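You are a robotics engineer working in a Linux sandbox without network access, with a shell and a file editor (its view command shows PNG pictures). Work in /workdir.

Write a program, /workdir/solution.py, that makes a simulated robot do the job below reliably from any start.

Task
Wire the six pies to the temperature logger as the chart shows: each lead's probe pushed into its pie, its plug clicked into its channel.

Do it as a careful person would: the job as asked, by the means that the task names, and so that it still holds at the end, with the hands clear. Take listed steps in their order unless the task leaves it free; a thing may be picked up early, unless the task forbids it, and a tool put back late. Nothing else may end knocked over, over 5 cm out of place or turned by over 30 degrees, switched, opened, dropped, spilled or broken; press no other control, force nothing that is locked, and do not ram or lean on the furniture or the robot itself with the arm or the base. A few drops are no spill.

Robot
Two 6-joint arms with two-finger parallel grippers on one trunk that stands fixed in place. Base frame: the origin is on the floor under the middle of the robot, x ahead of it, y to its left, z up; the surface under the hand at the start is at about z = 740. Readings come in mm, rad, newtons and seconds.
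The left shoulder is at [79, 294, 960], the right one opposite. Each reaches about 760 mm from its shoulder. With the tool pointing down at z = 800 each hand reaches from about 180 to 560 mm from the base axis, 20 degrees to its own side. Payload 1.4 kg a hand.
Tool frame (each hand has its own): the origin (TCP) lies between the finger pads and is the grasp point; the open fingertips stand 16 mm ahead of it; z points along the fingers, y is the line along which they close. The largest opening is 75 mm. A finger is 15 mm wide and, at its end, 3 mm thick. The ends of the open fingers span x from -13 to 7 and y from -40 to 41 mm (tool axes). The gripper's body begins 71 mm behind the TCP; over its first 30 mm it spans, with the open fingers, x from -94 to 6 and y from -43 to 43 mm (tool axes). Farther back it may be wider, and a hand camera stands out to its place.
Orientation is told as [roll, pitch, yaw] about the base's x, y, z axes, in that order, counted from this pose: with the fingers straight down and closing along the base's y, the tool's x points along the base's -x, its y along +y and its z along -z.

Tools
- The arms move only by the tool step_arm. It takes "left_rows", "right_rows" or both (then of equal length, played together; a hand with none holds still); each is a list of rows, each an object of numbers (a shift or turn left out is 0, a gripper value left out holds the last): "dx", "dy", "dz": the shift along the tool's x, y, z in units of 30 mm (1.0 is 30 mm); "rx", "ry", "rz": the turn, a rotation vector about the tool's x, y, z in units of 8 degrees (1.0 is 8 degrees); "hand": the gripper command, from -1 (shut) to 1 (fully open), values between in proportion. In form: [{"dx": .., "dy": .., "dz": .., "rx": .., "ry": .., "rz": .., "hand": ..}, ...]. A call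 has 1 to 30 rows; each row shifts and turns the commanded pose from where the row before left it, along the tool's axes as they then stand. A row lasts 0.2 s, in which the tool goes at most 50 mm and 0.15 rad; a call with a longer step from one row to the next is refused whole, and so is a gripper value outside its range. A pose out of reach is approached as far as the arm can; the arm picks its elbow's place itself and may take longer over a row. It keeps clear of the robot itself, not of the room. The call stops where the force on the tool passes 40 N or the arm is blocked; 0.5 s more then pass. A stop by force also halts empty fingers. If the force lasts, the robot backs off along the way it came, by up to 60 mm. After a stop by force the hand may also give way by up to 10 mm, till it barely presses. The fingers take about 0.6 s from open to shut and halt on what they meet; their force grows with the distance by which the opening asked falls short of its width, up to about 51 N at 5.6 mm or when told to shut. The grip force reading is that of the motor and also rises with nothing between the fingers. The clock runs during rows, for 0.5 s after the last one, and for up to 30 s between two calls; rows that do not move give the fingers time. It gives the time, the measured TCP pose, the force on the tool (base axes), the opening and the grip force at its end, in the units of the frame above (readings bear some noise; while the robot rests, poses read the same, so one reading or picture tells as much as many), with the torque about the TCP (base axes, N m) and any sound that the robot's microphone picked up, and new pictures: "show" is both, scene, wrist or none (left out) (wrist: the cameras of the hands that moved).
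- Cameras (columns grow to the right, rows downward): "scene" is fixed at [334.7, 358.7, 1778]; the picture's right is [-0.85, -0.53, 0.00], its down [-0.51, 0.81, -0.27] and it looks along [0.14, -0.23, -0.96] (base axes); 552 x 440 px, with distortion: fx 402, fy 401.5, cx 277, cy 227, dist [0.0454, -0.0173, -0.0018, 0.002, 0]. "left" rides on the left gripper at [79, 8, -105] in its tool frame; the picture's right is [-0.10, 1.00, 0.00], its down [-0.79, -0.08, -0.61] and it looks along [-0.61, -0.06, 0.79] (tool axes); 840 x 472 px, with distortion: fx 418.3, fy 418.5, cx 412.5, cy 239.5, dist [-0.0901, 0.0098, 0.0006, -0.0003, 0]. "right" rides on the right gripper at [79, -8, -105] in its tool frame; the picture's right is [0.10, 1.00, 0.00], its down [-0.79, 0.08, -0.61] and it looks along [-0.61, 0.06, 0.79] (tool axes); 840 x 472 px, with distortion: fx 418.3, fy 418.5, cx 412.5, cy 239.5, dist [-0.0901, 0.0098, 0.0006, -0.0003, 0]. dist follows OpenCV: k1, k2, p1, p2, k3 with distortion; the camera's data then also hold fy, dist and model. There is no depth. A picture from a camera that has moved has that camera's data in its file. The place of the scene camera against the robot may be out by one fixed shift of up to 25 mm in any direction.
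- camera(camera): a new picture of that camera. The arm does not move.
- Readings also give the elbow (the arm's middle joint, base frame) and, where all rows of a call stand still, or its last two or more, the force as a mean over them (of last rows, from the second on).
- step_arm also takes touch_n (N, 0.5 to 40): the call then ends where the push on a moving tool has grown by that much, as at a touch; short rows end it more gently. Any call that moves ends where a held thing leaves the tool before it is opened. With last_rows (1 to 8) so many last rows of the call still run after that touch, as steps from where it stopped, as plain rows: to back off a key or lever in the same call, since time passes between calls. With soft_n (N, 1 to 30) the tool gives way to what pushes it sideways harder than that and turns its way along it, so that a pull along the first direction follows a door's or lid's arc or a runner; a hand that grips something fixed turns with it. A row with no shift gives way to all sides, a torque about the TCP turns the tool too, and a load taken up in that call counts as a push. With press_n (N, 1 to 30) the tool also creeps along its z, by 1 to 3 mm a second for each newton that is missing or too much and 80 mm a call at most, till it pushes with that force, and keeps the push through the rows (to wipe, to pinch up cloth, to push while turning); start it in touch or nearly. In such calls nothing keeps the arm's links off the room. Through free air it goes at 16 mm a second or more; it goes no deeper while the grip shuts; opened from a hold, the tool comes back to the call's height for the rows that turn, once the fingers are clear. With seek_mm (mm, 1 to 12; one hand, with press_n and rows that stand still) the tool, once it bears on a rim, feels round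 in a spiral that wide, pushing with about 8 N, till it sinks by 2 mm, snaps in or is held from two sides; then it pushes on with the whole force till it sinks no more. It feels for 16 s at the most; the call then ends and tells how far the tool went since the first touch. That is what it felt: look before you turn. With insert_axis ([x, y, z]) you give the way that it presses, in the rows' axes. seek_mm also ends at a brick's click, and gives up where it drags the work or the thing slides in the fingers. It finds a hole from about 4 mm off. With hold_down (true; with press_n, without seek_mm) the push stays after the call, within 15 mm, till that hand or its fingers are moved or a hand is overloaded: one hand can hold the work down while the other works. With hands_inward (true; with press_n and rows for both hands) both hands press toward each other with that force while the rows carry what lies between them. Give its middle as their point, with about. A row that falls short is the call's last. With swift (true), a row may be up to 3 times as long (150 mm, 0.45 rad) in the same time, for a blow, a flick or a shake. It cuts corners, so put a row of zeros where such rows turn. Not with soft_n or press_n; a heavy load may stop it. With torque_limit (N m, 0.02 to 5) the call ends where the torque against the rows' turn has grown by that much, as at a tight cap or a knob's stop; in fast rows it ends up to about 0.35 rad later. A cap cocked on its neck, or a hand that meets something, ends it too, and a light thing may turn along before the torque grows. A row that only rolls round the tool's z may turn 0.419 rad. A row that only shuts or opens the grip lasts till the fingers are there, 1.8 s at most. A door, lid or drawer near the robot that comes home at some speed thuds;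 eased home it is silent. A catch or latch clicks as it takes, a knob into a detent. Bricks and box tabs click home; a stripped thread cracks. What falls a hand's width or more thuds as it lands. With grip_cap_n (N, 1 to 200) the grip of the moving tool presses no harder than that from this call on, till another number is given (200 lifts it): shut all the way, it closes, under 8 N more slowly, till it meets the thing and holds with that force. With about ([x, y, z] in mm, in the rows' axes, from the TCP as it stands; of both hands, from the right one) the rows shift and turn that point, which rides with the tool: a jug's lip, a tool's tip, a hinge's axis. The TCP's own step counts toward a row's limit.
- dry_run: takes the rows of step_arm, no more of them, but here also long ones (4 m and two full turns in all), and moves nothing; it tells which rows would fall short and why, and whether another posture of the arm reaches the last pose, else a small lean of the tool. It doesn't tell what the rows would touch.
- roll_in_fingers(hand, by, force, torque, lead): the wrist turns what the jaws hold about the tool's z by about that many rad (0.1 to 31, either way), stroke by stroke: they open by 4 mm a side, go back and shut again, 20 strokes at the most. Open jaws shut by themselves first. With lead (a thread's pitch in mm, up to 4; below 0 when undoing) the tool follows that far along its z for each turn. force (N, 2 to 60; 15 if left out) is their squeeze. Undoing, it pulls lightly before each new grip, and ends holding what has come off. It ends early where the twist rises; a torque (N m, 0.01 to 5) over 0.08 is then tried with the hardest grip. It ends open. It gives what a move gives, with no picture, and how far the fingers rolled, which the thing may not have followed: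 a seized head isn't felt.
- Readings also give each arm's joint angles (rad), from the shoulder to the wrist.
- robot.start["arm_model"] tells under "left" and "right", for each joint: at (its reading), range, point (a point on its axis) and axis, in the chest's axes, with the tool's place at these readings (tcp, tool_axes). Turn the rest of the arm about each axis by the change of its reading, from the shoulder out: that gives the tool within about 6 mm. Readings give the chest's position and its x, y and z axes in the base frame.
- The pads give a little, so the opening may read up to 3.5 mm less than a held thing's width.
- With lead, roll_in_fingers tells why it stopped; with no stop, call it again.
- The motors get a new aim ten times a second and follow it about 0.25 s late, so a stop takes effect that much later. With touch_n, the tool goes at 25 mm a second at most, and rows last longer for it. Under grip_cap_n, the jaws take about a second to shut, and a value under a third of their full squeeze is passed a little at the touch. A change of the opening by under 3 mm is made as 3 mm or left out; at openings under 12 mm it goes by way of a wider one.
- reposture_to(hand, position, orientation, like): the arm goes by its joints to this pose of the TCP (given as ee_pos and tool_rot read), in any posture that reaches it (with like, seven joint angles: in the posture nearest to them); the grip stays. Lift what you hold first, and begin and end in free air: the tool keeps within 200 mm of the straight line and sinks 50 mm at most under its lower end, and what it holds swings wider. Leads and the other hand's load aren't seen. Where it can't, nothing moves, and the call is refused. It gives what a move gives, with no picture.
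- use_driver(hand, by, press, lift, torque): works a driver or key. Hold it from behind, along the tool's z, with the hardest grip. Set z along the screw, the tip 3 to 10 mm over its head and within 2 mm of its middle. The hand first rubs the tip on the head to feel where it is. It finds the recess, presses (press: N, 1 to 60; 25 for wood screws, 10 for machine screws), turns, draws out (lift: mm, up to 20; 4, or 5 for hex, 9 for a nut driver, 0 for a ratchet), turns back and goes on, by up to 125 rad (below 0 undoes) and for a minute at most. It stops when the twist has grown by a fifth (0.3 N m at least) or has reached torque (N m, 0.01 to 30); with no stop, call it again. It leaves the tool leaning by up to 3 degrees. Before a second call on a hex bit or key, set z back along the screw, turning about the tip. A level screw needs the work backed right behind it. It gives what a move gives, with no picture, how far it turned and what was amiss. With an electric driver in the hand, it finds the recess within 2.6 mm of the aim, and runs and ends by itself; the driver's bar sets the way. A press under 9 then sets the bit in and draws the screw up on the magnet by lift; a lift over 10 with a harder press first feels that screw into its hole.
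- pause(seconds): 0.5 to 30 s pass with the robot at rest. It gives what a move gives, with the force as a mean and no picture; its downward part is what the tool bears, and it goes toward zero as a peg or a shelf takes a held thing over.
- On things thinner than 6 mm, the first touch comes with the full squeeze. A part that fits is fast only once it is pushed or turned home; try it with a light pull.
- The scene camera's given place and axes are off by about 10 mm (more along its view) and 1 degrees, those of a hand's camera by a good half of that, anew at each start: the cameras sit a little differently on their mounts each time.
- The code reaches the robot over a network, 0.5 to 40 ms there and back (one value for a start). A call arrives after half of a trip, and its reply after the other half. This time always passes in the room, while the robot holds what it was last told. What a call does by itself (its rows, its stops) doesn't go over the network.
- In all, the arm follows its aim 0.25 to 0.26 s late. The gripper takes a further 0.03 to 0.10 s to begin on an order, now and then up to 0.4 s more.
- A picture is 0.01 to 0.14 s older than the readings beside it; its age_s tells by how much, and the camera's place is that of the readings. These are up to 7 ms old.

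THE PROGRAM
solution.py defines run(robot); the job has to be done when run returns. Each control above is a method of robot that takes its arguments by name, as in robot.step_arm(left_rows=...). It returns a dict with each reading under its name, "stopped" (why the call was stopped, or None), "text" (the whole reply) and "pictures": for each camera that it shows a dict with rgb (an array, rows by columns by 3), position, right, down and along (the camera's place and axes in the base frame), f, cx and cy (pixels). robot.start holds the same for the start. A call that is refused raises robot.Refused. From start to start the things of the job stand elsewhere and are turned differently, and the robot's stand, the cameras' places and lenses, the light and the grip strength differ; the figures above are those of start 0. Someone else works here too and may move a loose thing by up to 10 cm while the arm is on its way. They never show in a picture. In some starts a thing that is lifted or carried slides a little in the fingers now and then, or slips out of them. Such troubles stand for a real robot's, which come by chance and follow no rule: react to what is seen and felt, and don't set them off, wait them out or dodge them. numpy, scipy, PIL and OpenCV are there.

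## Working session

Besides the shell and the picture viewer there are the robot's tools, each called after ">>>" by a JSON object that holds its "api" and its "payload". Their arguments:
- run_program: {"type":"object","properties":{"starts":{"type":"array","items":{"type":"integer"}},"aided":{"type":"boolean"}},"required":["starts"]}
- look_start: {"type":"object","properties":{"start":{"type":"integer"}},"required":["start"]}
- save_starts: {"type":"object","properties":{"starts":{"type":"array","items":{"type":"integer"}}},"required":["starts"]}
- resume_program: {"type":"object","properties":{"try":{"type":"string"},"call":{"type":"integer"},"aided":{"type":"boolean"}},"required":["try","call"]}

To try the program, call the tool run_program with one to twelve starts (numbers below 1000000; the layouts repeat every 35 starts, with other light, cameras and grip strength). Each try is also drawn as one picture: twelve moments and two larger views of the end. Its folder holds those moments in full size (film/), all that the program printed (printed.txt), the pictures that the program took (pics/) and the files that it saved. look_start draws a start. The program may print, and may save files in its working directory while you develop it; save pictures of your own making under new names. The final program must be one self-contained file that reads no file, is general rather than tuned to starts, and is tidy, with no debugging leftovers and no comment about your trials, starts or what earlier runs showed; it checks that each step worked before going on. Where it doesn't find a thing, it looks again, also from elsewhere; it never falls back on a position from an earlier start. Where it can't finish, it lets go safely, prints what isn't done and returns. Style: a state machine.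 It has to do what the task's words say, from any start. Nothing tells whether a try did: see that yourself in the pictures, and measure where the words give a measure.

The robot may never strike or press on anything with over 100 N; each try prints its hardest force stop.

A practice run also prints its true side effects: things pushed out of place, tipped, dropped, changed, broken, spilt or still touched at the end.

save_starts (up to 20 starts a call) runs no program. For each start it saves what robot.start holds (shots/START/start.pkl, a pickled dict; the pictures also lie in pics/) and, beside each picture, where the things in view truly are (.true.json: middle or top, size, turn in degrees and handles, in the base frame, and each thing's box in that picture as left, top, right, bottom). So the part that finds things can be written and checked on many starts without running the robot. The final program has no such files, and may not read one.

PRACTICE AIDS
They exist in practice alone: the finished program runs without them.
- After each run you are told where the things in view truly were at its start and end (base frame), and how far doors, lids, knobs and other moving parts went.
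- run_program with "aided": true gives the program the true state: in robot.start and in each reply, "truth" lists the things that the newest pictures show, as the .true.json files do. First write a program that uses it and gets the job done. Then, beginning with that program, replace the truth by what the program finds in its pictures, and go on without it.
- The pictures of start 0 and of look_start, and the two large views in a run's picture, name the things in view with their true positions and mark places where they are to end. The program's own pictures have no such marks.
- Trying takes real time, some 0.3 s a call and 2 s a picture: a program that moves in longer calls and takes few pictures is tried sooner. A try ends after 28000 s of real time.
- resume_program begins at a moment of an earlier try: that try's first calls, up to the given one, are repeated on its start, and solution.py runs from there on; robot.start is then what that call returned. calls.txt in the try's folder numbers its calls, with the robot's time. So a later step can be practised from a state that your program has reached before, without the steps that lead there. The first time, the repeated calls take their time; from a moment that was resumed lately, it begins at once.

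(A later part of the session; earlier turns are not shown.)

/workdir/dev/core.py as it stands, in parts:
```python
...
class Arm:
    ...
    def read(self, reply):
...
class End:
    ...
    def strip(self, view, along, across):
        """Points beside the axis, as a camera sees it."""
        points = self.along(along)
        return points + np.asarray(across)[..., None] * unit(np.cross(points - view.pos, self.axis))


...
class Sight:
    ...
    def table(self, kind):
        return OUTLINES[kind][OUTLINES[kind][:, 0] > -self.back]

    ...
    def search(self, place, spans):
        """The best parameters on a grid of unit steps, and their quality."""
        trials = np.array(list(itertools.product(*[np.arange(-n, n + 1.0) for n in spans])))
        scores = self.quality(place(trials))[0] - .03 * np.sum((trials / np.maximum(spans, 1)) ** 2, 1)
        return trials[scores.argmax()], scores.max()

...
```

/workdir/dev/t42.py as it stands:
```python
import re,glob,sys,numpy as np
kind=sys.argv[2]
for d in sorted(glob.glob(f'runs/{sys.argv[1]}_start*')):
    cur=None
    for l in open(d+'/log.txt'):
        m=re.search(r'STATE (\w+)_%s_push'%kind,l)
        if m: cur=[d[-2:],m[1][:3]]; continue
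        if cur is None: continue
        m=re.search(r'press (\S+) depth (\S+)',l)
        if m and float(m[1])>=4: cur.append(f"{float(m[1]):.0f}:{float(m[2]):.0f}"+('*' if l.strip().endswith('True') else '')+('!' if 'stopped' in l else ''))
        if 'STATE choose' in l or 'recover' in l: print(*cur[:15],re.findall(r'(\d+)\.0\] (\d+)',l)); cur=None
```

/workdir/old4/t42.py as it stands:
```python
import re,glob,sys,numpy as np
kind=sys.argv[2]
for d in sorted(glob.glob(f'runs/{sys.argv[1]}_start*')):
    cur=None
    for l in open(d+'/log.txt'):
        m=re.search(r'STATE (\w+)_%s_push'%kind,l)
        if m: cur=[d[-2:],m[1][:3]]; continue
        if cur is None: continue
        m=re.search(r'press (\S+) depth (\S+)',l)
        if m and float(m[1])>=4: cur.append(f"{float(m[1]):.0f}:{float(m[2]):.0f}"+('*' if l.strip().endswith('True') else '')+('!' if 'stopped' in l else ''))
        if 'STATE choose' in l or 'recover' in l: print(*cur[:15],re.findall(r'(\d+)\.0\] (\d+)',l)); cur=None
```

View /workdir/tmp/m.png

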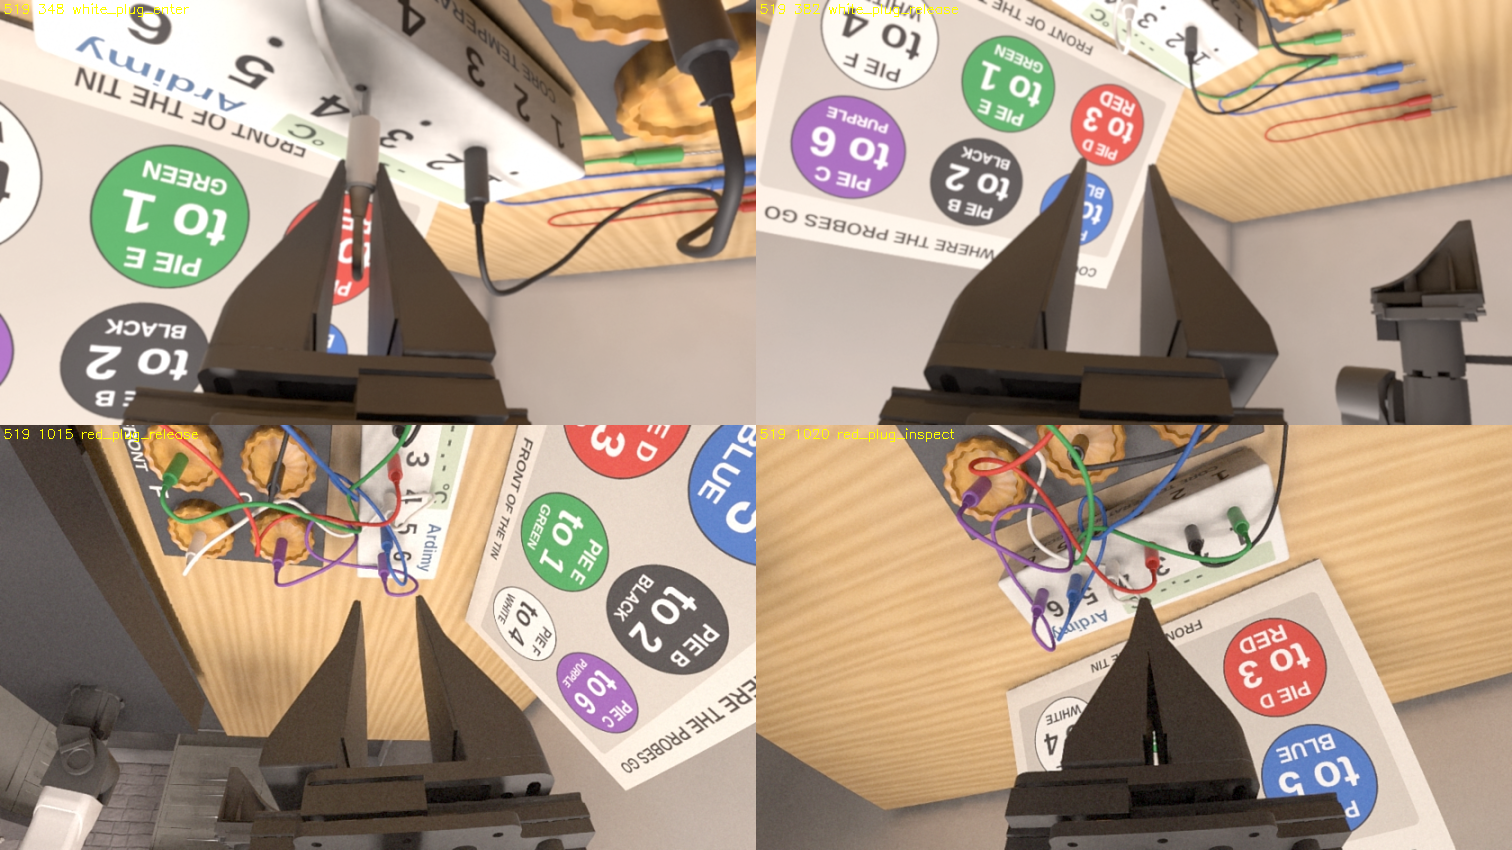

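```bash
cd /workdir; ls runs | cut -c1-3 | uniq -c | tr '\n' ' '; for r in 036 037 038 039 040 046; do python3 dev/t42.py $r probe | cut -c1-170 | grep -v "'798'\|\[\]" | grep -v "pur" | sed "s/^/$r /"; python3 dev/t42.py $r plug | cut -c1-170 | grep "28:\|'80[89]'\|'81" | sed "s/^/$r P /"; done
```

```text
      1 003       4 004       2 005       1 006       1 007       1 008       1 009       1 010       1 011       2 012       8 013       2 014       1 015       1 016       6 017       1 018       1 019       1 020       4 021       1 022       4 023       6 024      10 025       1 026      12 027       1 028       1 029       1 030      12 031      12 032       9 033      10 034       4 035       4 036       4 037       4 038       2 039      12 040       1 041       1 042       1 043       1 044       1 045      12 046 038 P 16 whi 12:8 16:8 20:9 24:12 28:18 32:19 36:20 18:10 4:7 12:8 16:9 20:11 24:16 [('808', '2')]
038 P 51 whi 12:11 16:16* 20:18* 8:15* 4:14* [('808', '1')]
040 59 blu 8:5 12:6 16:7 20:12 24:15 28:66! [('820', '1')]
040 67 blu 8:18 12:20 16:31 20:36* 24:42* 10:34* 4:32* [('801', '1')]
040 P 55 bla 12:13 16:21* 20:23* 8:18* 4:16* [('808', '1')]
040 P 55 whi 12:14 16:16 20:19 24:28 28:12! 4:14 12:16 16:18 20:22 24:28 28:13! 4:14 12:16 [('811', '3')]
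040 P 59 bla 12:14 16:17 20:24* 24:27* 10:21* 4:18* [('808', '1')]
040 P 59 red 12:13 16:14 20:16 24:20 28:25 32:30* 32:31* 16:21* 4:17* [('807', '1')]
040 P 65 gre 12:11 16:13 20:16 24:23 28:28* 28:29* 14:19* 4:16* [('807', '1')]
040 P 77 red 12:10 16:12 20:15 24:21 28:28* 28:28* 14:19* 4:15* [('807', '2')]
040 P 86 red 12:12 16:15 20:18 24:21 28:28 32:31 36:33 18:21 4:12 12:15 16:17 20:20 24:23 [('809', '3')]
046 97 whi 8:8 12:8 16:9 20:10 20:72! [('820', '2')]
046 P 94 bla 12:13 16:15 20:23* 24:29* 10:18* 4:15* [('808', '1')]
046 P 94 whi 12:14 16:17* 20:18* 8:15* 4:14* [('808', '1')]
046 P 19 whi 12:12 16:15 20:18 20:18 24:23 28:28* 28:28* 14:20* 4:17* [('809', '2')]
```

```bash
cd /workdir; awk '/white_plug_seek/{f=1} f{print} /purple_p.*_seek/{exit}' runs/046_start501/log.txt | cut -c1-260 | grep -v nudge | head -70
```

```text
[298 272] STATE white_plug_seek cpu14
[300 276] underneath -158 1.0
[300 276] underneath -31 0.96437126
[300 276] ends white | plug [ 556.2 -256.9  745.9] -5 q0.37 s0.76 l0.63 f0.65 False | plug [ 546.6 -248.4  745.9] 87 q0.35 s0.72 l0.57 f0.65 False
[302 278] underneath -51 0.94030637
[302 278] underneath -163 0.99915504
[302 278] ends white | plug [ 562.  -246.6  745.9] 85 q0.38 s0.73 l0.50 f0.62 False | plug [ 570.3 -255.4  745.9] -9 q0.39 s0.69 l0.46 f0.66 False
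[304 280] ends white
[306 283] underneath -154 1.0
[306 283] underneath -40 0.98044574
[306 283] ends white | plug [ 556.5 -253.9  745.9] 0 q0.38 s0.77 l0.64 f0.65 False | plug [ 547.9 -246.   745.9] 84 q0.36 s0.52 l0.50 f0.65 False
[308 285] underneath -29 0.94197106
[308 285] underneath -160 0.9999846
[308 285] ends white | plug [ 560.4 -245.3  745.9] 92 q0.41 s0.85 l0.63 f0.59 False | plug [ 569.1 -253.8  745.9] -5 q0.44 s0.72 l0.48 f0.67 False
[310 287] ends white
[312 290] underneath -164 1.0
[312 290] underneath -15 0.99160105
[312 290] ends white | plug [ 556.6 -260.8  745.9] -12 q0.40 s0.87 l0.92 f0.65 False | plug [ 546.4 -250.6  745.9] 93 q0.39 s0.74 l0.58 f0.65 False
[314 292] underneath -39 0.9551874
[314 292] underneath -161 0.99999654
[314 292] ends white | plug [ 557.7 -247.7  745.9] 88 q0.43 s0.83 l0.61 f0.63 False | plug [ 566.4 -256.5  745.9] -5 q0.37 s0.67 l0.46 f0.65 False
[314 292] STATE white_plug_approach cpu18 [244.0, -200.0, 749.0] 75
[314 292] grasp plan [8. 0.] gap 5 room 0.28 cost 5
[317 297] level q0.20 pitched 15 q0.19
[317 297] refit [ 5.4 -4.7  0. ] 89.1 q0.20 seen1.00
[317 297] TROUBLE the white plug has moved
[317 297] STATE white_plug_recover cpu18 [244.0, -200.0, 749.0] 75
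[319 298] STATE white_plug_retreat cpu18
[325 308] match tin [-3.   1.4  0. ] 0.79 here 0.77
[328 312] empty set()
[328 312] STATE choose cpu19 [244.0, -200.0, 749.0] 75
[328 312] STATE white_plug_seek cpu19
[330 313] underneath -159 1.0
[330 313] underneath -19 0.95072806
[330 313] ends white | plug [ 559.  -257.4  745.9] -3 q0.40 s0.77 l0.63 f0.65 False | plug [ 548.5 -249.3  745.9] 92 q0.38 s0.74 l0.73 f0.65 False
[332 315] ends white | plug [ 568.7 -247.3  745.9] 89 q0.44 s0.79 l0.57 f0.61 False
[334 318] ends white
[336 320] underneath -20 0.95729166
[336 320] underneath -155 1.0
[336 320] ends white | plug [ 549.4 -248.3  745.9] 92 q0.41 s0.81 l0.72 f0.65 False | plug [ 558.8 -255.5  745.9] 7 q0.34 s0.71 l0.58 f0.65 False
[338 323] ends white
[340 326] ends white | plug [ 615.3 -195.3  745.9] 131 q0.39 s0.52 l0.17 f0.61 False
[342 328] underneath -162 1.0
[342 328] underneath -33 0.9564277
[342 328] ends white | plug [ 559.1 -259.3  745.9] -7 q0.35 s0.72 l0.66 f0.65 False | plug [ 549.4 -249.8  745.9] 87 q0.37 s0.66 l0.58 f0.65 False
[344 331] underneath -55 0.92791134
[344 331] underneath -165 1.0
[344 331] ends white | plug [ 565.3 -248.2  745.9] 85 q0.39 s0.78 l0.56 f0.60 False | plug [ 573.6 -257.2  745.9] -9 q0.42 s0.71 l0.59 f0.66 False
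[346 333] ends white
[348 336] underneath -160 0.9643442
[348 336] underneath -167 1.0
[348 336] ends white | plug [ 547.9 -260.3  758.2] -10 q0.38 s0.70 l0.53 f0.65 False | plug [278.3 -94.1 750.2] -160 q0.45 s0.68 l0.35 f1.00 True
[350 342] underneath 19 0
[350 342] underneath -161 0.92818207
[350 342] ends white | plug [ 554.  -247.8  755.1] 109 q0.43 s0.63 l0.40 f0.63 False | plug [ 563.1 -256.4  751.3] -11 q0.34 s0.63 l0.42 f0.66 False
[352 347] ends white
[354 352] ends white | plug [ 550.3 -256.4  753.2] -0 q0.39 s0.71 l0.58 f0.65 False
[356 358] underneath -15 0.95144475
[356 358] underneath 24 0
[356 358] ends white | plug [ 553.5 -247.2  749.5] 95 q0.44 s0.77 l0.73 f0.61 False | plug [ 607.4 -191.3  751.7] 143 q0.53 s0.53 l0.13 f0.62 False
[356 358] STATE white_plug_approach cpu42 [244.0, -200.0, 749.0] 75
[356 358] grasp plan [16.  0.] gap 10 room 0.30 cost 6
[359 366] level q0.22 pitched 27 q0.21
[359 366] refit [-0.4 11.2 -3.6] 91.2 q0.22 seen1.00
[359 366] TROUBLE the white plug has moved
[359 366] STATE white_plug_recover cpu42 [244.0, -200.0, 749.0] 75
[361 367] STATE white_plug_retreat cpu42
[367 377] match tin [-3.   1.4  0. ] 0.79 here 0.77
[370 381] empty set()
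[370 381] STATE choose cpu43 [244.0, -200.0, 749.0] 75
```

```bash
cd /workdir; python3 - <<'E'
import cv2,numpy as np,glob
fs=[glob.glob(f'runs/046_start501/dbg/{n:04d}_ends.png')[0] for n in (300,302,304,310,346,348)]
ims=[cv2.resize(cv2.imread(f),None,fx=.9,fy=.9) for f in fs]
cv2.imwrite('tmp/m.png',np.vstack([np.hstack(ims[i:i+2]) for i in (0,2,4)]))
E
```

```text
(no output)
```

View /workdir/tmp/m.png

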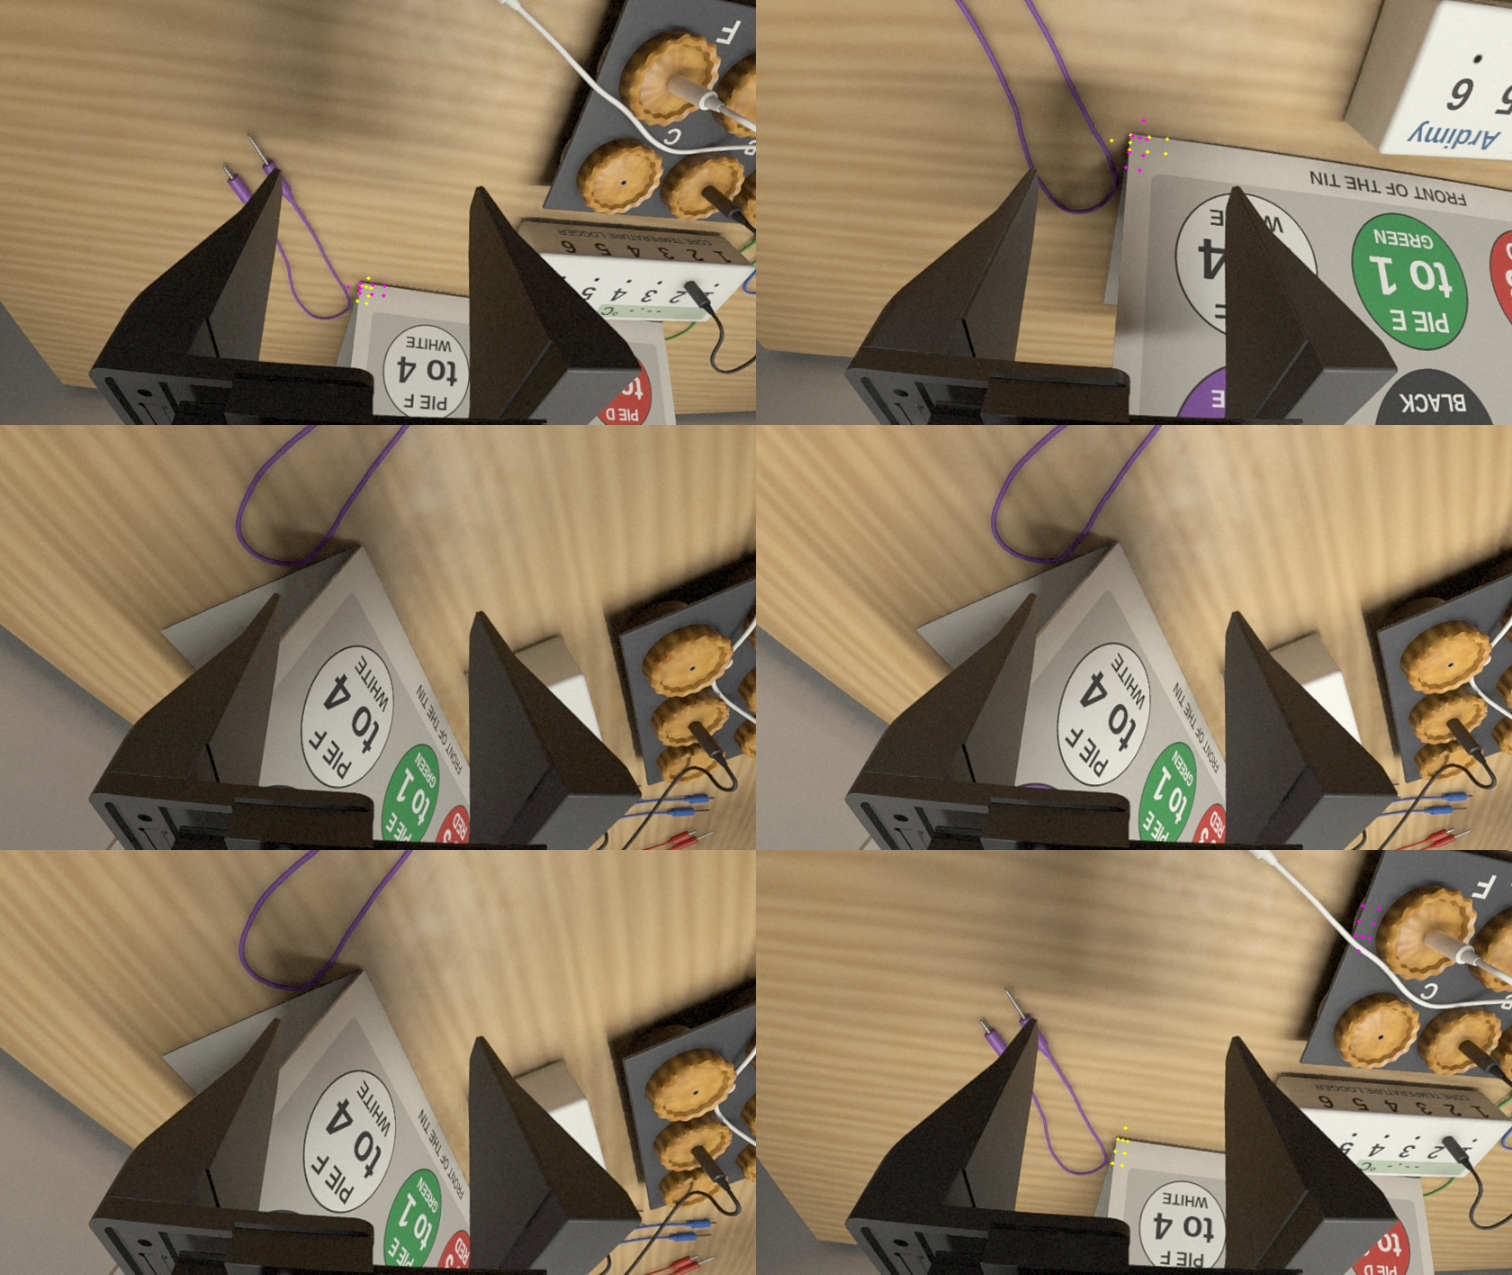

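```bash
cd /workdir; grep -n "empty\|MOVED\|match" runs/046_start512/log.txt | cut -c1-160; grep -n "ends black" runs/046_start512/log.txt | tail -24 | cut -c1-200 | grep "|"; awk '/red_plug_seek/{f=1} f{print} /red_plug_retreat/{exit}' runs/046_start522/log.txt | cut -c1-260 | head -50
```

```text
418:[536 488] match tin [0. 0. 0.] 0.79 here 0.79
419:[538 489] match logger [1.5 1.5 0. ] 0.63 here 0.63
420:[539 492] empty set()
600:[739 674] match tin [ 1.9 84.   0. ] 0.61 here 0.60
685:[833 755] match tin [-3.   1.5  0. ] 0.59 here 0.58
828:[998 907] match tin [ 1.9 84.   0. ] 0.51 here 0.48
902:[1084 981] match logger [ 82.9 -90.2  21. ] 0.28 here 0.23
912:[1105 1006] match tin [0. 0. 0.] 0.72 here 0.72
913:[1107 1008] match logger [-0.   1.5  0. ] 0.48 here 0.48
914:[1108 1010] empty set()
990:[1195 1092] match tin [-0.  -1.5  0. ] 0.71 here 0.71
991:[1197 1094] match logger [1.5 0.  0. ] 0.46 here 0.46
992:[1198 1096] empty {7}
1017:[1235 1137] match tin [-1.5 -4.5  0. ] 0.71 here 0.69
1018:[1237 1139] match logger [1.5 1.5 0. ] 0.43 here 0.43
1019:[1238 1141] empty set()
1041:[1266 1190] match tin [-1.5 -3.   0. ] 0.71 here 0.69
1042:[1268 1192] match logger [1.5 0.  0. ] 0.43 here 0.43
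1043:[1269 1194] empty set()
1063:[1289 1222] match tin [-1.5 -3.   0. ] 0.71 here 0.70
1064:[1291 1223] match logger [1.5 1.5 0. ] 0.42 here 0.42
1065:[1292 1225] empty set()
89:[162 142] ends black | plug [ 320.5 -279.7  745.9] 65 q0.81 s0.97 l0.21 f1.00 True
90:[164 144] ends black | plug [ 319.8 -279.4  745.9] 65 q0.84 s1.19 l0.60 f1.00 True
1000:[1207 1102] ends black | plug [ 336.1 -200.8  752. ] -176 q0.40 s0.83 l0.50 f0.64 False | plug [ 272.2 -202.4  754. ] -5 q0.54 s0.72 l0.25 f0.82 True
1001:[1209 1107] ends black | plug [ 307.7 -205.5  761.2] -164 q0.46 s0.57 l0.08 f0.55 False
1004:[1211 1112] ends black | plug [ 334.6 -198.   751.5] -163 q0.58 s1.07 l0.91 f0.90 True | plug [ 224.3 -198.1  748.8] 175 q0.47 s0.64 l0.02 f0.94 False | plug [ 206.1 -203.9  760. ] -36 q0.61 s0.6
1026:[1248 1151] ends black | plug [ 353.8 -135.5  765.4] 88 q0.35 s0.73 l0.66 f0.62 False
1027:[1250 1157] ends black | plug [ 359.2 -140.1  758.3] 90 q0.39 s0.63 l0.52 f0.65 False
1028:[1252 1163] ends black | plug [357.7 -58.8 756.1] 87 q0.37 s0.56 l0.20 f0.77 False
1029:[1254 1168] ends black | plug [ 358.3 -106.4  761.1] -97 q0.39 s0.63 l0.34 f0.98 False
1032:[1256 1172] ends black | plug [ 215.4 -155.9  747.6] -7 q0.58 s0.63 l0.20 f0.90 True | plug [ 310.4 -153.9  747.5] -169 q0.45 s0.54 l0.17 f0.53 True
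1035:[1258 1178] ends black | plug [ 222.3 -152.2  747.5] -23 q0.50 s0.77 l0.09 f0.76 True | plug [ 295.8 -150.8  748.4] -170 q0.50 s0.65 l0.43 f0.99 True
1051:[1277 1200] ends black | plug [ 337.7 -158.2  752.8] -174 q0.38 s0.80 l0.67 f0.73 False | plug [ 269.8 -159.2  751.5] -14 q0.54 s0.57 l0.18 f0.68 True
1054:[1279 1205] ends black | plug [ 340.2 -156.   757.1] -144 q0.44 s0.83 l0.65 f0.70 False | plug [ 285.6 -156.9  755.2] -39 q0.48 s0.62 l0.11 f0.70 True | plug [ 316.2 -162.5  759.2] -168 q0.45 s0.
1057:[1281 1210] ends black | plug [ 337.7 -153.4  747.2] -176 q0.48 s0.87 l0.69 f0.82 True | plug [ 271.8 -153.4  746.5] 176 q0.52 s0.57 l0.19 f0.67 True | plug [ 298.8 -157.4  754.4] -165 q0.51 s0.5
[924 860] STATE red_plug_seek cpu41
[926 862] ends red | plug [381.5 176.5 745.9] -58 q0.70 s0.95 l0.36 f1.00 False
[928 865] ends red | plug [378.1 175.4 745.9] -73 q0.72 s0.97 l0.38 f1.00 False
[930 867] ends red
[932 869] ends red | plug [382.6 179.3 745.9] -53 q0.71 s0.96 l0.38 f1.00 False
[934 871] ends red | plug [379.  175.9 745.9] -72 q0.72 s0.97 l0.37 f1.00 False
[936 874] underneath -43 0.9963514
[936 874] underneath -107 1.0
[936 874] ends red | plug [378.9 179.2 753. ] -64 q0.84 s1.30 l0.89 f1.00 True | plug [389.3 158.6 757.9] 120 q0.46 s0.64 l0.27 f0.94 True
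[938 877] ends red | plug [375.5 183.8 762. ] -73 q0.80 s1.21 l0.80 f1.00 True
[938 877] grasp plan [16.  0.] gap -11 room 0.71 cost 88
[938 877] STATE red_plug_make_room cpu45
[941 884] nudge left asked 2.0 left [-2.1 -0.2 -0.4] F [-1.5  0.7  0.8]
[942 885] nudge left asked 2.2 left [ 1.1 -0.1  0.7] F [0.9 0.3 0. ]
[943 886] push aside 0.0 -1.7 of 23 [  1.5 -12.2   2. ] [-1.   0.2 -0.2]
[945 887] push aside 1.5 1.5 of 23 [  2.5 -15.3   1.8] [-0.9  3.6  2.8]
[947 888] push aside 3.0 2.9 of 23 [  2.5 -16.7   2.3] [-0.3  7.8  4.6]
[949 890] push aside 4.5 9.3 of 23 [  2.3 -23.2   2.8] [-1.3  7.6  2.4]
[951 891] push aside 6.0 16.6 of 23 [  2.4 -30.5   3.8] [ 0.1  6.4 -0.8]
[953 892] push aside 7.5 22.1 of 23 [  2.3 -36.1   4.7] [-2.2  5.3 -0.1]
[954 893] STATE red_plug_retreat cpu45
```

```bash
cd /workdir; awk '/954 893. STATE/{f=1} f{print} /1049 1003. TROUBLE/{exit}' runs/046_start522/log.txt | cut -c1-260 | head -60; python3 - <<'E'
import cv2,numpy as np,glob
fs=[glob.glob(f'runs/046_start{s}/dbg/{n:04d}_*.png')[0] for s,n in ((512,1197),(512,1211),(522,936),(522,938))]
print(sorted(glob.glob('runs/046_start522/dbg/09[6-9]*')+glob.glob('runs/046_start522/dbg/10[0-2]*')))
ims=[cv2.resize(cv2.imread(f),None,fx=.9,fy=.9) for f in fs]
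cv2.imwrite('tmp/m.png',np.vstack([np.hstack(ims[i:i+2]) for i in (0,2)]))
E
```

```text
[954 893] STATE red_plug_retreat cpu45
[960 902] match tin [-0.5  4.5  0. ] 0.71 here 0.68
[962 903] match logger [126.4 -87.9   9. ] 0.42 here 0.38
[963 906] empty set()
[963 906] STATE choose cpu46 [385.0, 152.0, 760.0] 39
[963 906] STATE red_plug_seek cpu46
[965 907] ends red | plug [386.7 158.  745.9] -59 q0.73 s0.98 l0.37 f1.00 False
[967 909] ends red | plug [382.8 157.6 745.9] -72 q0.74 s0.99 l0.41 f1.00 False
[969 912] ends red | plug [386.2 154.5 745.9] -62 q0.67 s0.92 l0.36 f1.00 False
[971 914] ends red | plug [382.8 157.3 745.9] -73 q0.72 s0.97 l0.39 f1.00 False
[973 917] ends red | plug [387.3 160.7 745.9] -53 q0.72 s0.97 l0.39 f1.00 True
[975 919] ends red | plug [382.3 157.7 745.9] -73 q0.71 s0.92 l0.32 f1.00 False
[975 919] grasp plan [24.  0.] gap -11 room 0.71 cost 91
[975 919] STATE red_plug_make_room cpu47
[978 925] nudge left asked 5.1 left [-1.   1.2 -0.4] F [-0.7  0.4  0.9]
[979 926] nudge left asked 1.6 left [-0.8  0.8  0.4] F [ 0.8 -0.7 -1. ]
[980 927] push aside 0.0 -5.0 of 14 [-0.7 -9.1  0.4] [-0.6  3.   2.6]
[982 928] push aside 1.5 -0.8 of 14 [ -0.6 -13.3   1.1] [1.1 5.8 1.6]
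[984 929] push aside 3.0 0.7 of 14 [ -0.6 -14.8   1.3] [-0.6  7.4  4.8]
[986 930] push aside 4.5 6.8 of 14 [ -0.4 -20.9   1.4] [-1.6  7.4  1.7]
[988 932] push aside 6.0 11.9 of 14 [  1.1 -25.9   1.9] [-0.3  6.   1. ]
[989 933] STATE red_plug_retreat cpu47
[995 942] match tin [-0.5  4.5  0. ] 0.71 here 0.66
[997 943] match logger [119.3 -84.5  12. ] 0.44 here 0.41
[998 946] empty set()
[998 946] STATE choose cpu48 [386.0, 140.0, 760.0] 40
[998 946] STATE red_plug_seek cpu48
[1000 946] ends red | plug [388.  146.8 745.9] -58 q0.72 s0.97 l0.38 f1.00 False
[1002 949] ends red | plug [382.9 146.4 745.9] -74 q0.74 s0.99 l0.40 f1.00 False
[1004 951] ends red | plug [383.9 143.2 745.9] -62 q0.69 s0.94 l0.39 f1.00 False
[1006 954] ends red | plug [384.6 146.  745.9] -73 q0.72 s0.97 l0.38 f1.00 False
[1008 957] ends red | plug [389.3 148.6 745.9] -53 q0.69 s0.94 l0.34 f1.00 True
[1010 959] ends red | plug [383.7 145.5 745.9] -72 q0.73 s0.98 l0.38 f1.00 False
[1010 959] STATE red_plug_approach cpu49 [386.0, 140.0, 760.0] 40
[1010 959] grasp plan [24.  0.] gap -12 room 0.71 cost 95
[1013 961] level q0.48 pitched 13 q0.46
[1013 961] refit [ 0.8 -6.1  0. ] -77.7 q0.48 seen1.00
[1013 961] STATE red_plug_pick cpu50
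[1013 961] landing [7.5 7.5] [4.5 4.5]
[1015 963] level q0.44 pitched 17 q0.49
[1015 963] refit [0.3 0.2 0. ] -76.3 q0.44 seen1.00
[1016 964] nudge left asked 19.4 left [  1.4 -13.  -10.7] F [-5.4 12.5 22.1]
[1017 966] nudge left asked 22.5 left [  2.1 -14.8 -15.5] F [-7.7 15.6 29.9]
[1017 966] TROUBLE something is in the left hand's way
[1017 966] STATE red_plug_recover cpu50 [386.0, 140.0, 760.0] 41
[1020 967] in step left [-0.4 26.1 20.9]
[1020 967] STATE red_plug_retreat cpu50
[1022 969] in step left [-0.3 25.7 20. ]
[1027 978] match tin [-0.3  3.   0. ] 0.71 here 0.71
[1029 980] match logger [124.9 -88.3   9. ] 0.43 here 0.41
[1030 982] empty {11}
[1030 982] STATE choose cpu51 [387.0, 140.0, 760.0] 41
[1030 982] STATE red_plug_seek cpu51
[1032 984] ends red | plug [388.5 146.6 745.9] -58 q0.73 s0.98 l0.38 f1.00 False
[1034 986] ends red | plug [384.6 145.1 745.9] -73 q0.74 s0.99 l0.38 f1.00 False
[1036 988] ends red | plug [385.8 144.  745.9] -62 q0.70 s0.95 l0.38 f1.00 False
[1038 991] ends red | plug [383.1 146.  745.9] -74 q0.69 s0.94 l0.36 f1.00 False
[1040 994] ends red | plug [388.5 148.4 745.9] -54 q0.72 s0.97 l0.37 f1.00 True
[1042 996] ends red | plug [384.6 146.1 745.9] -72 q0.73 s0.98 l0.40 f1.00 False
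[1042 996] STATE red_plug_approach cpu52 [387.0, 140.0, 760.0] 41
['runs/046_start522/dbg/0960_over.png', 'runs/046_start522/dbg/0962_over.png', 'runs/046_start522/dbg/0965_ends.png', 'runs/046_start522/dbg/0967_ends.png', 'runs/046_start522/dbg/0969_ends.png', 'runs/046_start522/dbg/0971_ends.png', 'runs/046_start522/dbg/0973_ends.png', 'runs/046_start522/dbg/0975_ends.png', 'runs/046_start522/dbg/0995_over.png', 'runs/046_start522/dbg/0997_over.png', 'runs/046_start522/dbg/1000_ends.png', 'runs/046_start522/dbg/1002_ends.png', 'runs/046_start522/dbg/1004_ends.png', 'runs/046_start522/dbg/1006_ends.png', 'runs/046_start522/dbg/1008_ends.png', 'runs/046_start522/dbg/1010_ends.png', 'runs/046_start522/dbg/1013_refit.png', 'runs/046_start522/dbg/1015_refit.png', 'runs/046_start522/dbg/1018_trouble.png', 'runs/046_start522/dbg/1027_over.png', 'runs/046_start522/dbg/1029_over.png']
```

View /workdir/tmp/m.png

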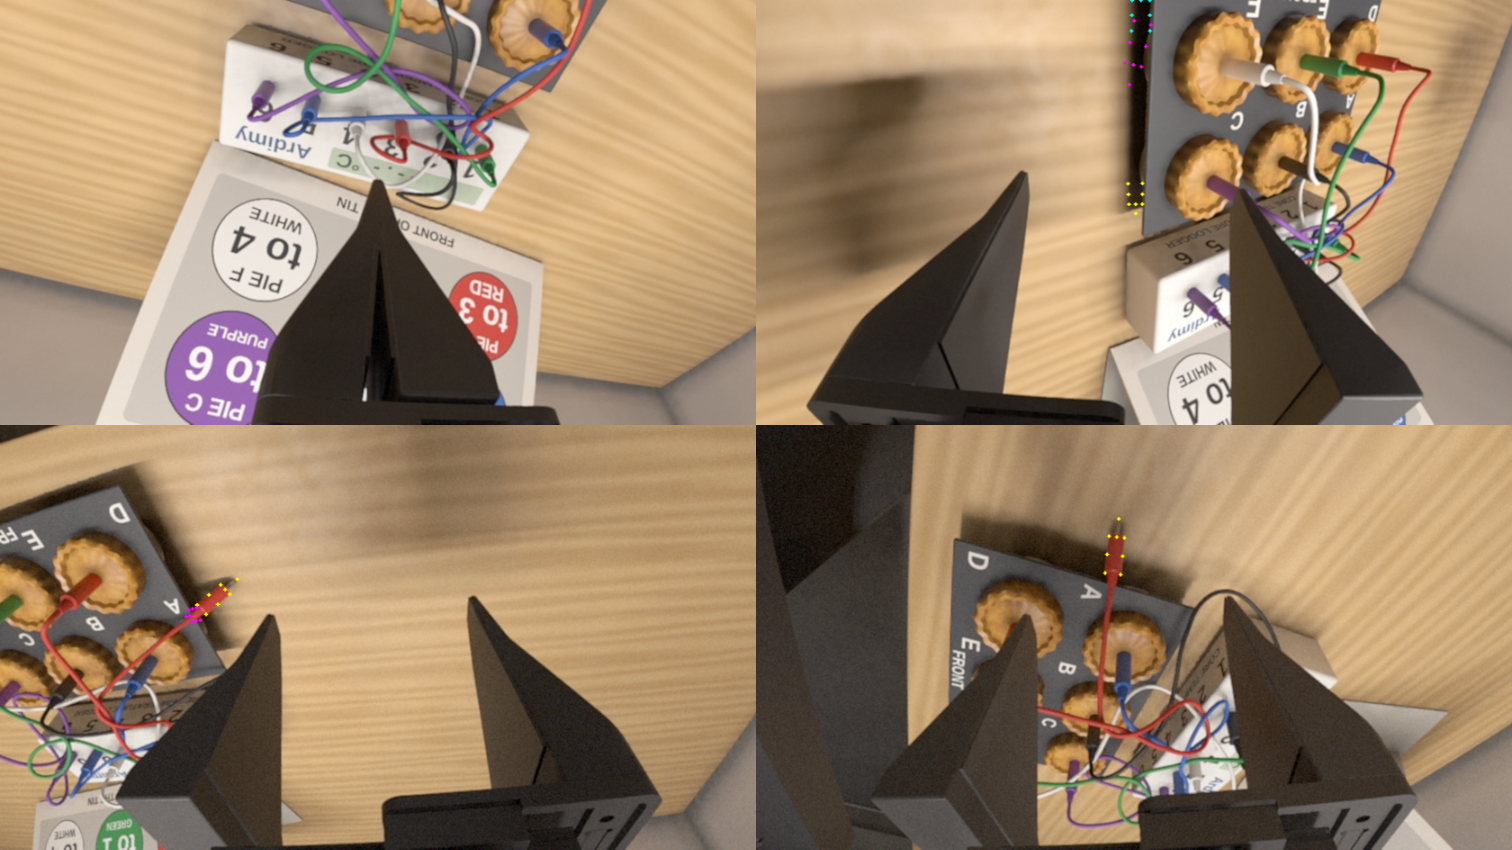

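```bash
cd /workdir; python3 - <<'E'
import re,glob,numpy as np
T=[];L=[];G=[]
for f in sorted(glob.glob('runs/04[06]_*/log.txt')+glob.glob('runs/03[2-9]_*/log.txt')):
    tag=''
    lines=open(f).read().split('\n')
    for i,l in enumerate(lines):
        if 'STATE' in l: tag=l.split()[3]
        m=re.search(r'at table.*table ([\d.]+) lifted ([-\d.]+)',l)
        if m:
            T.append(float(m[1]))
            if float(m[2])>3: L.append((f[5:17],l.split()[0],tag,m[1],m[2]))
        m=re.search(r'in hand \[(.*?)\] swing ([\d.]+).*q([\d.]+)',l)
        if m and tag.endswith('swing'): G.append((float(m[1].split()[0]),float(m[1].split()[2]),f[5:17],tag,m[3]))
print(np.percentile(T,[0,1,5,25,50,75,95,99,100])); print(*L,sep='\n')
print(np.percentile([g[0] for g in G],[0,1,5,25,50,75,95,99,100])); print(*sorted(G)[-10:],sep='\n')
print(np.percentile([g[1] for g in G],[0,1,5,25,50,75,95,99,100]))
E
awk '/\[37[0-9] |\[38[0-9] /' runs/046_start493/log.txt | cut -c1-200; awk '/\[21[5-9] |\[22[0-9] /' runs/046_start522/log.txt | cut -c1-200; grep -h "stopped" runs/046_start{493,501,522}/trace.txt | cut -c1-250
```

```text
[735.8  736.68 738.5  740.   740.8  741.6  743.35 759.31 795.5 ]
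('032_start124', '[141', 'black_plug_pick', '741.5', '6.1')
('040_start461', '[814', 'blue_plug_pick', '739.1', '6.3')
('040_start468', '[223', 'white_probe_pick', '740.3', '10.8')
('046_start492', '[166', 'black_plug_pick', '738.7', '4.3')
('046_start494', '[1010', 'red_plug_pick', '742.1', '6.0')
[-10.8    -3.9    -2.335  -0.575   0.4     1.4     3.5     4.967   5.7  ]
(4.4, 9.9, '032_start137', 'white_probe_swing', '0.58')
(4.6, 6.6, '040_start465', 'white_plug_swing', '0.59')
(4.7, 9.1, '040_start487', 'white_probe_swing', '0.52')
(4.9, 9.5, '039_start404', 'white_plug_swing', '0.60')
(4.9, 9.9, '046_start512', 'white_plug_swing', '0.48')
(5.0, 6.7, '040_start459', 'red_probe_swing', '0.61')
(5.0, 9.0, '032_start130', 'white_probe_swing', '0.56')
(5.3, 10.3, '046_start493', 'white_probe_swing', '0.52')
(5.7, 9.7, '040_start477', 'white_probe_swing', '0.50')
(5.7, 9.9, '040_start483', 'white_probe_swing', '0.55')
[ 4.7    5.733  6.765  8.6    9.5   10.2   11.6   13.367 15.8  ]
[370 346] RESYNC right None [-13.1 -10.5 -17.4] ['t: 346.0', "right hand out of reach, approached as far as the arm can: row 2 (row 2: the arm would meet the robot's body; short by 8.0 mm and 0.017 ra
[373 349] STATE choose cpu16 [251.0, -127.0, 798.0] 0
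[373 349] STATE white_plug_seek cpu16
[375 351] ends white | plug [ 268.3 -301.9  745.9] 68 q0.69 s1.01 l0.71 f1.00 True
[377 354] ends white | plug [ 267.4 -302.   745.9] 71 q0.50 s0.83 l0.53 f0.97 True
[377 354] STATE white_plug_approach cpu17 [274.0, -307.0, 747.0] 84
[377 354] grasp plan [0. 0.] gap 42 room 0.23 cost 0
[380 356] level q0.68 pitched 14 q0.60
[380 356] refit [-0.1  1.8  0. ] 69.5 q0.68 seen1.00
[380 356] STATE white_plug_pick cpu17
[380 356] landing [7.5 7.5] [4.5 4.5]
[382 357] level q0.77 pitched 14 q0.71
[382 357] refit [-0.   0.2  0. ] 69.4 q0.77 seen0.90
[383 358] nudge right asked 6.6 left [-2.8 -0.4 -0.5] F [ 0.1 -0.6 -0.5]
[384 359] nudge right asked 7.1 left [-1.6  0.2 -2.2] F [-0.2  1.2  0.8]
[385 360] RESYNC right stopped in row 2 (right hand): the force on the tool passed its limit at 40 N (the readings are from after the stop); the commanded pose is now the measured one [ 1.2 -0.5  7.3]
[385 360] nudge right asked 8.4 left [-1.3 -0.3 -5.2] F [-0.3  0.1  1. ]
[385 360] TROUBLE something is in the right hand's way
[385 360] STATE white_plug_recover cpu17 [274.0, -306.0, 747.0] 81
[387 361] STATE white_plug_retreat cpu17
[216 200] underneath -192 1.0
[216 200] underneath -230 0.93001956
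[216 200] ends white | probe [ 408.6 -250.2  745.9] -15 q0.64 s1.06 l0.22 f1.00 True | plug [ 394.6 -286.   745.9] -15 q0.62 s1.01 l0.40 f0.97 True
[218 202] underneath -192 1.0
[218 202] underneath -230 1.0
[218 202] ends white | probe [ 408.7 -249.   745.9] -16 q0.74 s1.04 l0.15 f1.00 True | plug [ 398.2 -285.7  745.9] -16 q0.74 s0.98 l0.15 f1.00 True
[218 202] STATE white_probe_approach cpu12 [386.0, -262.0, 746.0] 90
[218 202] grasp plan [0. 0.] gap 115 room 0.66 cost 0
[221 204] level q0.74 pitched 8 q0.73
[221 204] refit [ 1.5 -1.3  0. ] -15.7 q0.74 seen1.00
[221 204] STATE white_probe_pick cpu12
[221 204] landing [ 7.5 18.5] [ 4.5 13.5]
[223 205] level q0.74 pitched 0 q0.74
[223 205] refit [-0.  -0.6  0. ] -16.0 q0.74 seen0.84
[224 206] nudge right asked 4.7 left [-0.8  0.4 -3.1] F [ 1.  -0.3  2.1]
[225 207] nudge right asked 9.1 left [-0.3  1.4 -7.3] F [-0.9 -1.7  4.9]
[226 208] RESYNC right stopped in row 3 (right hand): the force on the tool passed its limit at 40 N (the readings are from after the stop); the commanded pose is now the measured one [ 0.  -4.2  9.9]
[226 208] nudge right asked 13.3 left [ 1.   4.6 -4.5] F [-0.3  0.5 -0.1]
[226 208] TROUBLE something is in the right hand's way
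[226 208] STATE white_probe_recover cpu13 [386.0, -262.0, 746.0] 90
[228 209] STATE white_probe_retreat cpu13
385 360.3 step_arm {'right_rows': 2} [278.4, -290.4, 757.2] F[-0.3, 0.1, 1.0] w13.6 g0.0 stops so far: 1, the hardest at 40 N stopped in row 2 (right hand): the force on the tool passed its limit at 40 N (the readings are from after the stop); the co
979 931.2 step_arm {'left_rows': 17} [465.1, 41.9, 827.4] F[1.1, -0.6, -1.4] w10.4 g53.0 heard: snap stops so far: 1, the hardest at 40 N stopped in row 4 (left hand): the force on the tool passed its limit at 40 N (the readings are from after the st
226 208.3 step_arm {'right_rows': 3} [411.2, -272.5, 757.3] F[-0.3, 0.5, -0.1] w17.5 g0.2 stops so far: 1, the hardest at 40 N stopped in row 3 (right hand): the force on the tool passed its limit at 40 N (the readings are from after the stop); the c
```

```bash
cd /workdir; python3 - <<'E'
import re,glob,numpy as np,cv2
rows=[]
for run,tag in (('046_start497','white_probe'),('046_start493','white_probe'),('046_start512','white_plug'),('040_start483','white_probe')):
    t='';ns=[]
    for l in open(f'runs/{run}/log.txt'):
        if 'STATE' in l: t=l.split()[3]
        if t in(tag+'_lift',tag+'_swing') and ('in hand' in l or 'watch' in l) or t==tag+'_pick' and ('refit' in l or 'at table' in l):
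            print(run[-3:],l.strip()[:130]); 
            if 'at table' not in l: ns.append((int(l.split()[0][1:]),l.split()[2]))
    r=[n for n,k in ns if k=='refit'][-1]; w=[n for n,k in ns if k=='watch']; h=[n for n,k in ns if k=='in']
    ims=[cv2.resize(cv2.imread(glob.glob(f'runs/{run}/dbg/{n:04d}_*.png')[0]),(330,330)) for n in (r,h[0],w[0],w[-1],h[-1])]
    rows.append(np.hstack(ims))
cv2.imwrite('tmp/m.png',np.vstack(rows))
E
```

```text
497 [248 228] refit [ 2.8 -0.2  0. ] -1.7 q0.60 seen1.00
497 [252 231] refit [-0.  -0.1  1. ] -2.2 q0.66 seen1.00
497 [252 231] at table [ 0.3 -0.6  0. ] table 741.0 lifted 0.0
497 [256 235] in hand [-0.7  0.4 10.1] swing 87.4 skew 0.0 farther 3.6 q0.64 gain0.02 seen0.80 w10.4 needle 1.00
497 [259 241] watch [3.6 0.8 8.5] swing 90.2 q0.65 seen1.00 w10.4
497 [263 245] watch [2.  1.2 7. ] swing 56.8 q0.83 seen1.00 w11.2
497 [265 247] watch [1.  1.6 4.9] swing 34.3 q0.86 seen1.00 w11.2
497 [268 249] watch [1.3 2.3 4.3] swing 34.5 q0.81 seen1.00 w10.4
497 [270 254] in hand [ 4.3  0.1 10.2] swing 32.3 skew 0.2 farther 2.3 q0.55 gain0.25 seen0.82 w10.4 needle 1.00
493 [274 256] refit [0.2 0.1 0. ] 5.7 q0.55 seen1.00
493 [278 259] refit [3.  0.5 1.2] 5.7 q0.59 seen1.00
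493 [278 259] at table [-3.6  0.9  0. ] table 741.2 lifted 0.0
493 [281 262] refit [0.1 0.2 0. ] 5.7 q0.59 seen1.00
493 [281 262] at table [0.7 1.  0. ] table 741.2 lifted 0.0
493 [285 265] in hand [-0.1  0.1 10.1] swing 89.8 skew 1.0 farther 4.9 q0.54 gain0.06 seen0.86 w11.0 needle 1.00
493 [288 271] watch [2.2 1.4 9.9] swing 89.6 q0.63 seen1.00 w11.0
493 [292 274] watch [ 2.8  1.8 10.2] swing 48.3 q0.81 seen1.00 w11.2
493 [294 276] watch [1.1 2.5 8.6] swing 27.8 q0.83 seen1.00 w11.2
493 [297 278] watch [1.7 2.8 7.5] swing 28.3 q0.82 seen1.00 w10.9
493 [299 283] in hand [ 5.3  0.2 10.3] swing 26.4 skew 0.0 farther 1.1 q0.52 gain0.14 seen0.82 w10.8 needle 1.00
512 [341 315] refit [2.  3.3 0. ] 71.7 q0.68 seen0.85
512 [345 318] refit [ 5.1 -1.2  1. ] 73.3 q0.46 seen1.00
512 [345 318] at table [-0.3 -4.7  0.1] table 741.0 lifted 0.0
512 [348 320] refit [ 1.1 -2.4 -0.1] 66.4 q0.64 seen0.92
512 [348 320] at table [ 3.4 -1.8  0. ] table 740.9 lifted 0.0
512 [351 322] refit [ 1.9 -0.4  0.4] 64.4 q0.62 seen0.92
512 [351 322] at table [ 1.1 -1.9  0.1] table 741.3 lifted 0.0
512 [355 325] in hand [ 1.3  0.1 10.2] swing 88.1 skew 3.5 farther 0.9 q0.63 gain0.23 seen0.81 w10.5 needle 1.00
512 [358 331] watch [ 7.5  1.9 11.4] swing 90.8 q0.68 seen1.00 w10.5
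512 [362 334] watch [ 5.3  2.1 10.6] swing 53.9 q0.81 seen1.00 w11.1
512 [364 336] watch [4.  2.  9.7] swing 40.7 q0.80 seen1.00 w11.1
512 [366 337] watch [3.7 1.6 9.3] swing 31.7 q0.79 seen1.00 w11.1
512 [369 339] watch [7.4 1.7 8.2] swing 31.5 q0.74 seen1.00 w10.2
512 [371 344] in hand [4.9 0.2 9.9] swing 32.6 skew -0.7 farther 1.9 q0.48 gain0.20 seen0.82 w10.2 needle 1.00
483 [229 205] refit [-0.1  0.3  0. ] 19.5 q0.40 seen1.00
483 [233 208] refit [ 3.7  2.  -0.4] 19.9 q0.52 seen1.00
483 [233 208] at table [-4.1  0.4  0.1] table 739.6 lifted 0.0
483 [236 210] refit [-0.6 -0.6  0.2] 19.8 q0.56 seen0.98
483 [236 210] at table [2.1 0.1 0. ] table 739.8 lifted 0.0
483 [239 212] refit [-0.4 -0.  -0.3] 19.8 q0.56 seen0.98
483 [239 212] at table [1.8 0.2 0. ] table 739.5 lifted 0.0
483 [243 215] in hand [ 0.2  0.2 10.1] swing 90.0 skew 1.1 farther 3.1 q0.47 gain0.14 seen0.84 w10.4 needle 1.00
483 [246 221] watch [2.4 1.3 8.6] swing 90.5 q0.68 seen1.00 w10.4
483 [250 225] watch [2.8 1.9 8.9] swing 52.2 q0.79 seen1.00 w11.2
483 [252 227] watch [1.2 2.5 7.7] swing 33.2 q0.80 seen1.00 w11.2
483 [255 229] watch [1.6 2.9 6.4] swing 33.4 q0.77 seen1.00 w10.3
483 [257 234] in hand [5.7 0.1 9.9] swing 31.2 skew -0.2 farther 0.9 q0.55 gain0.21 seen0.84 w10.3 needle 1.00
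```

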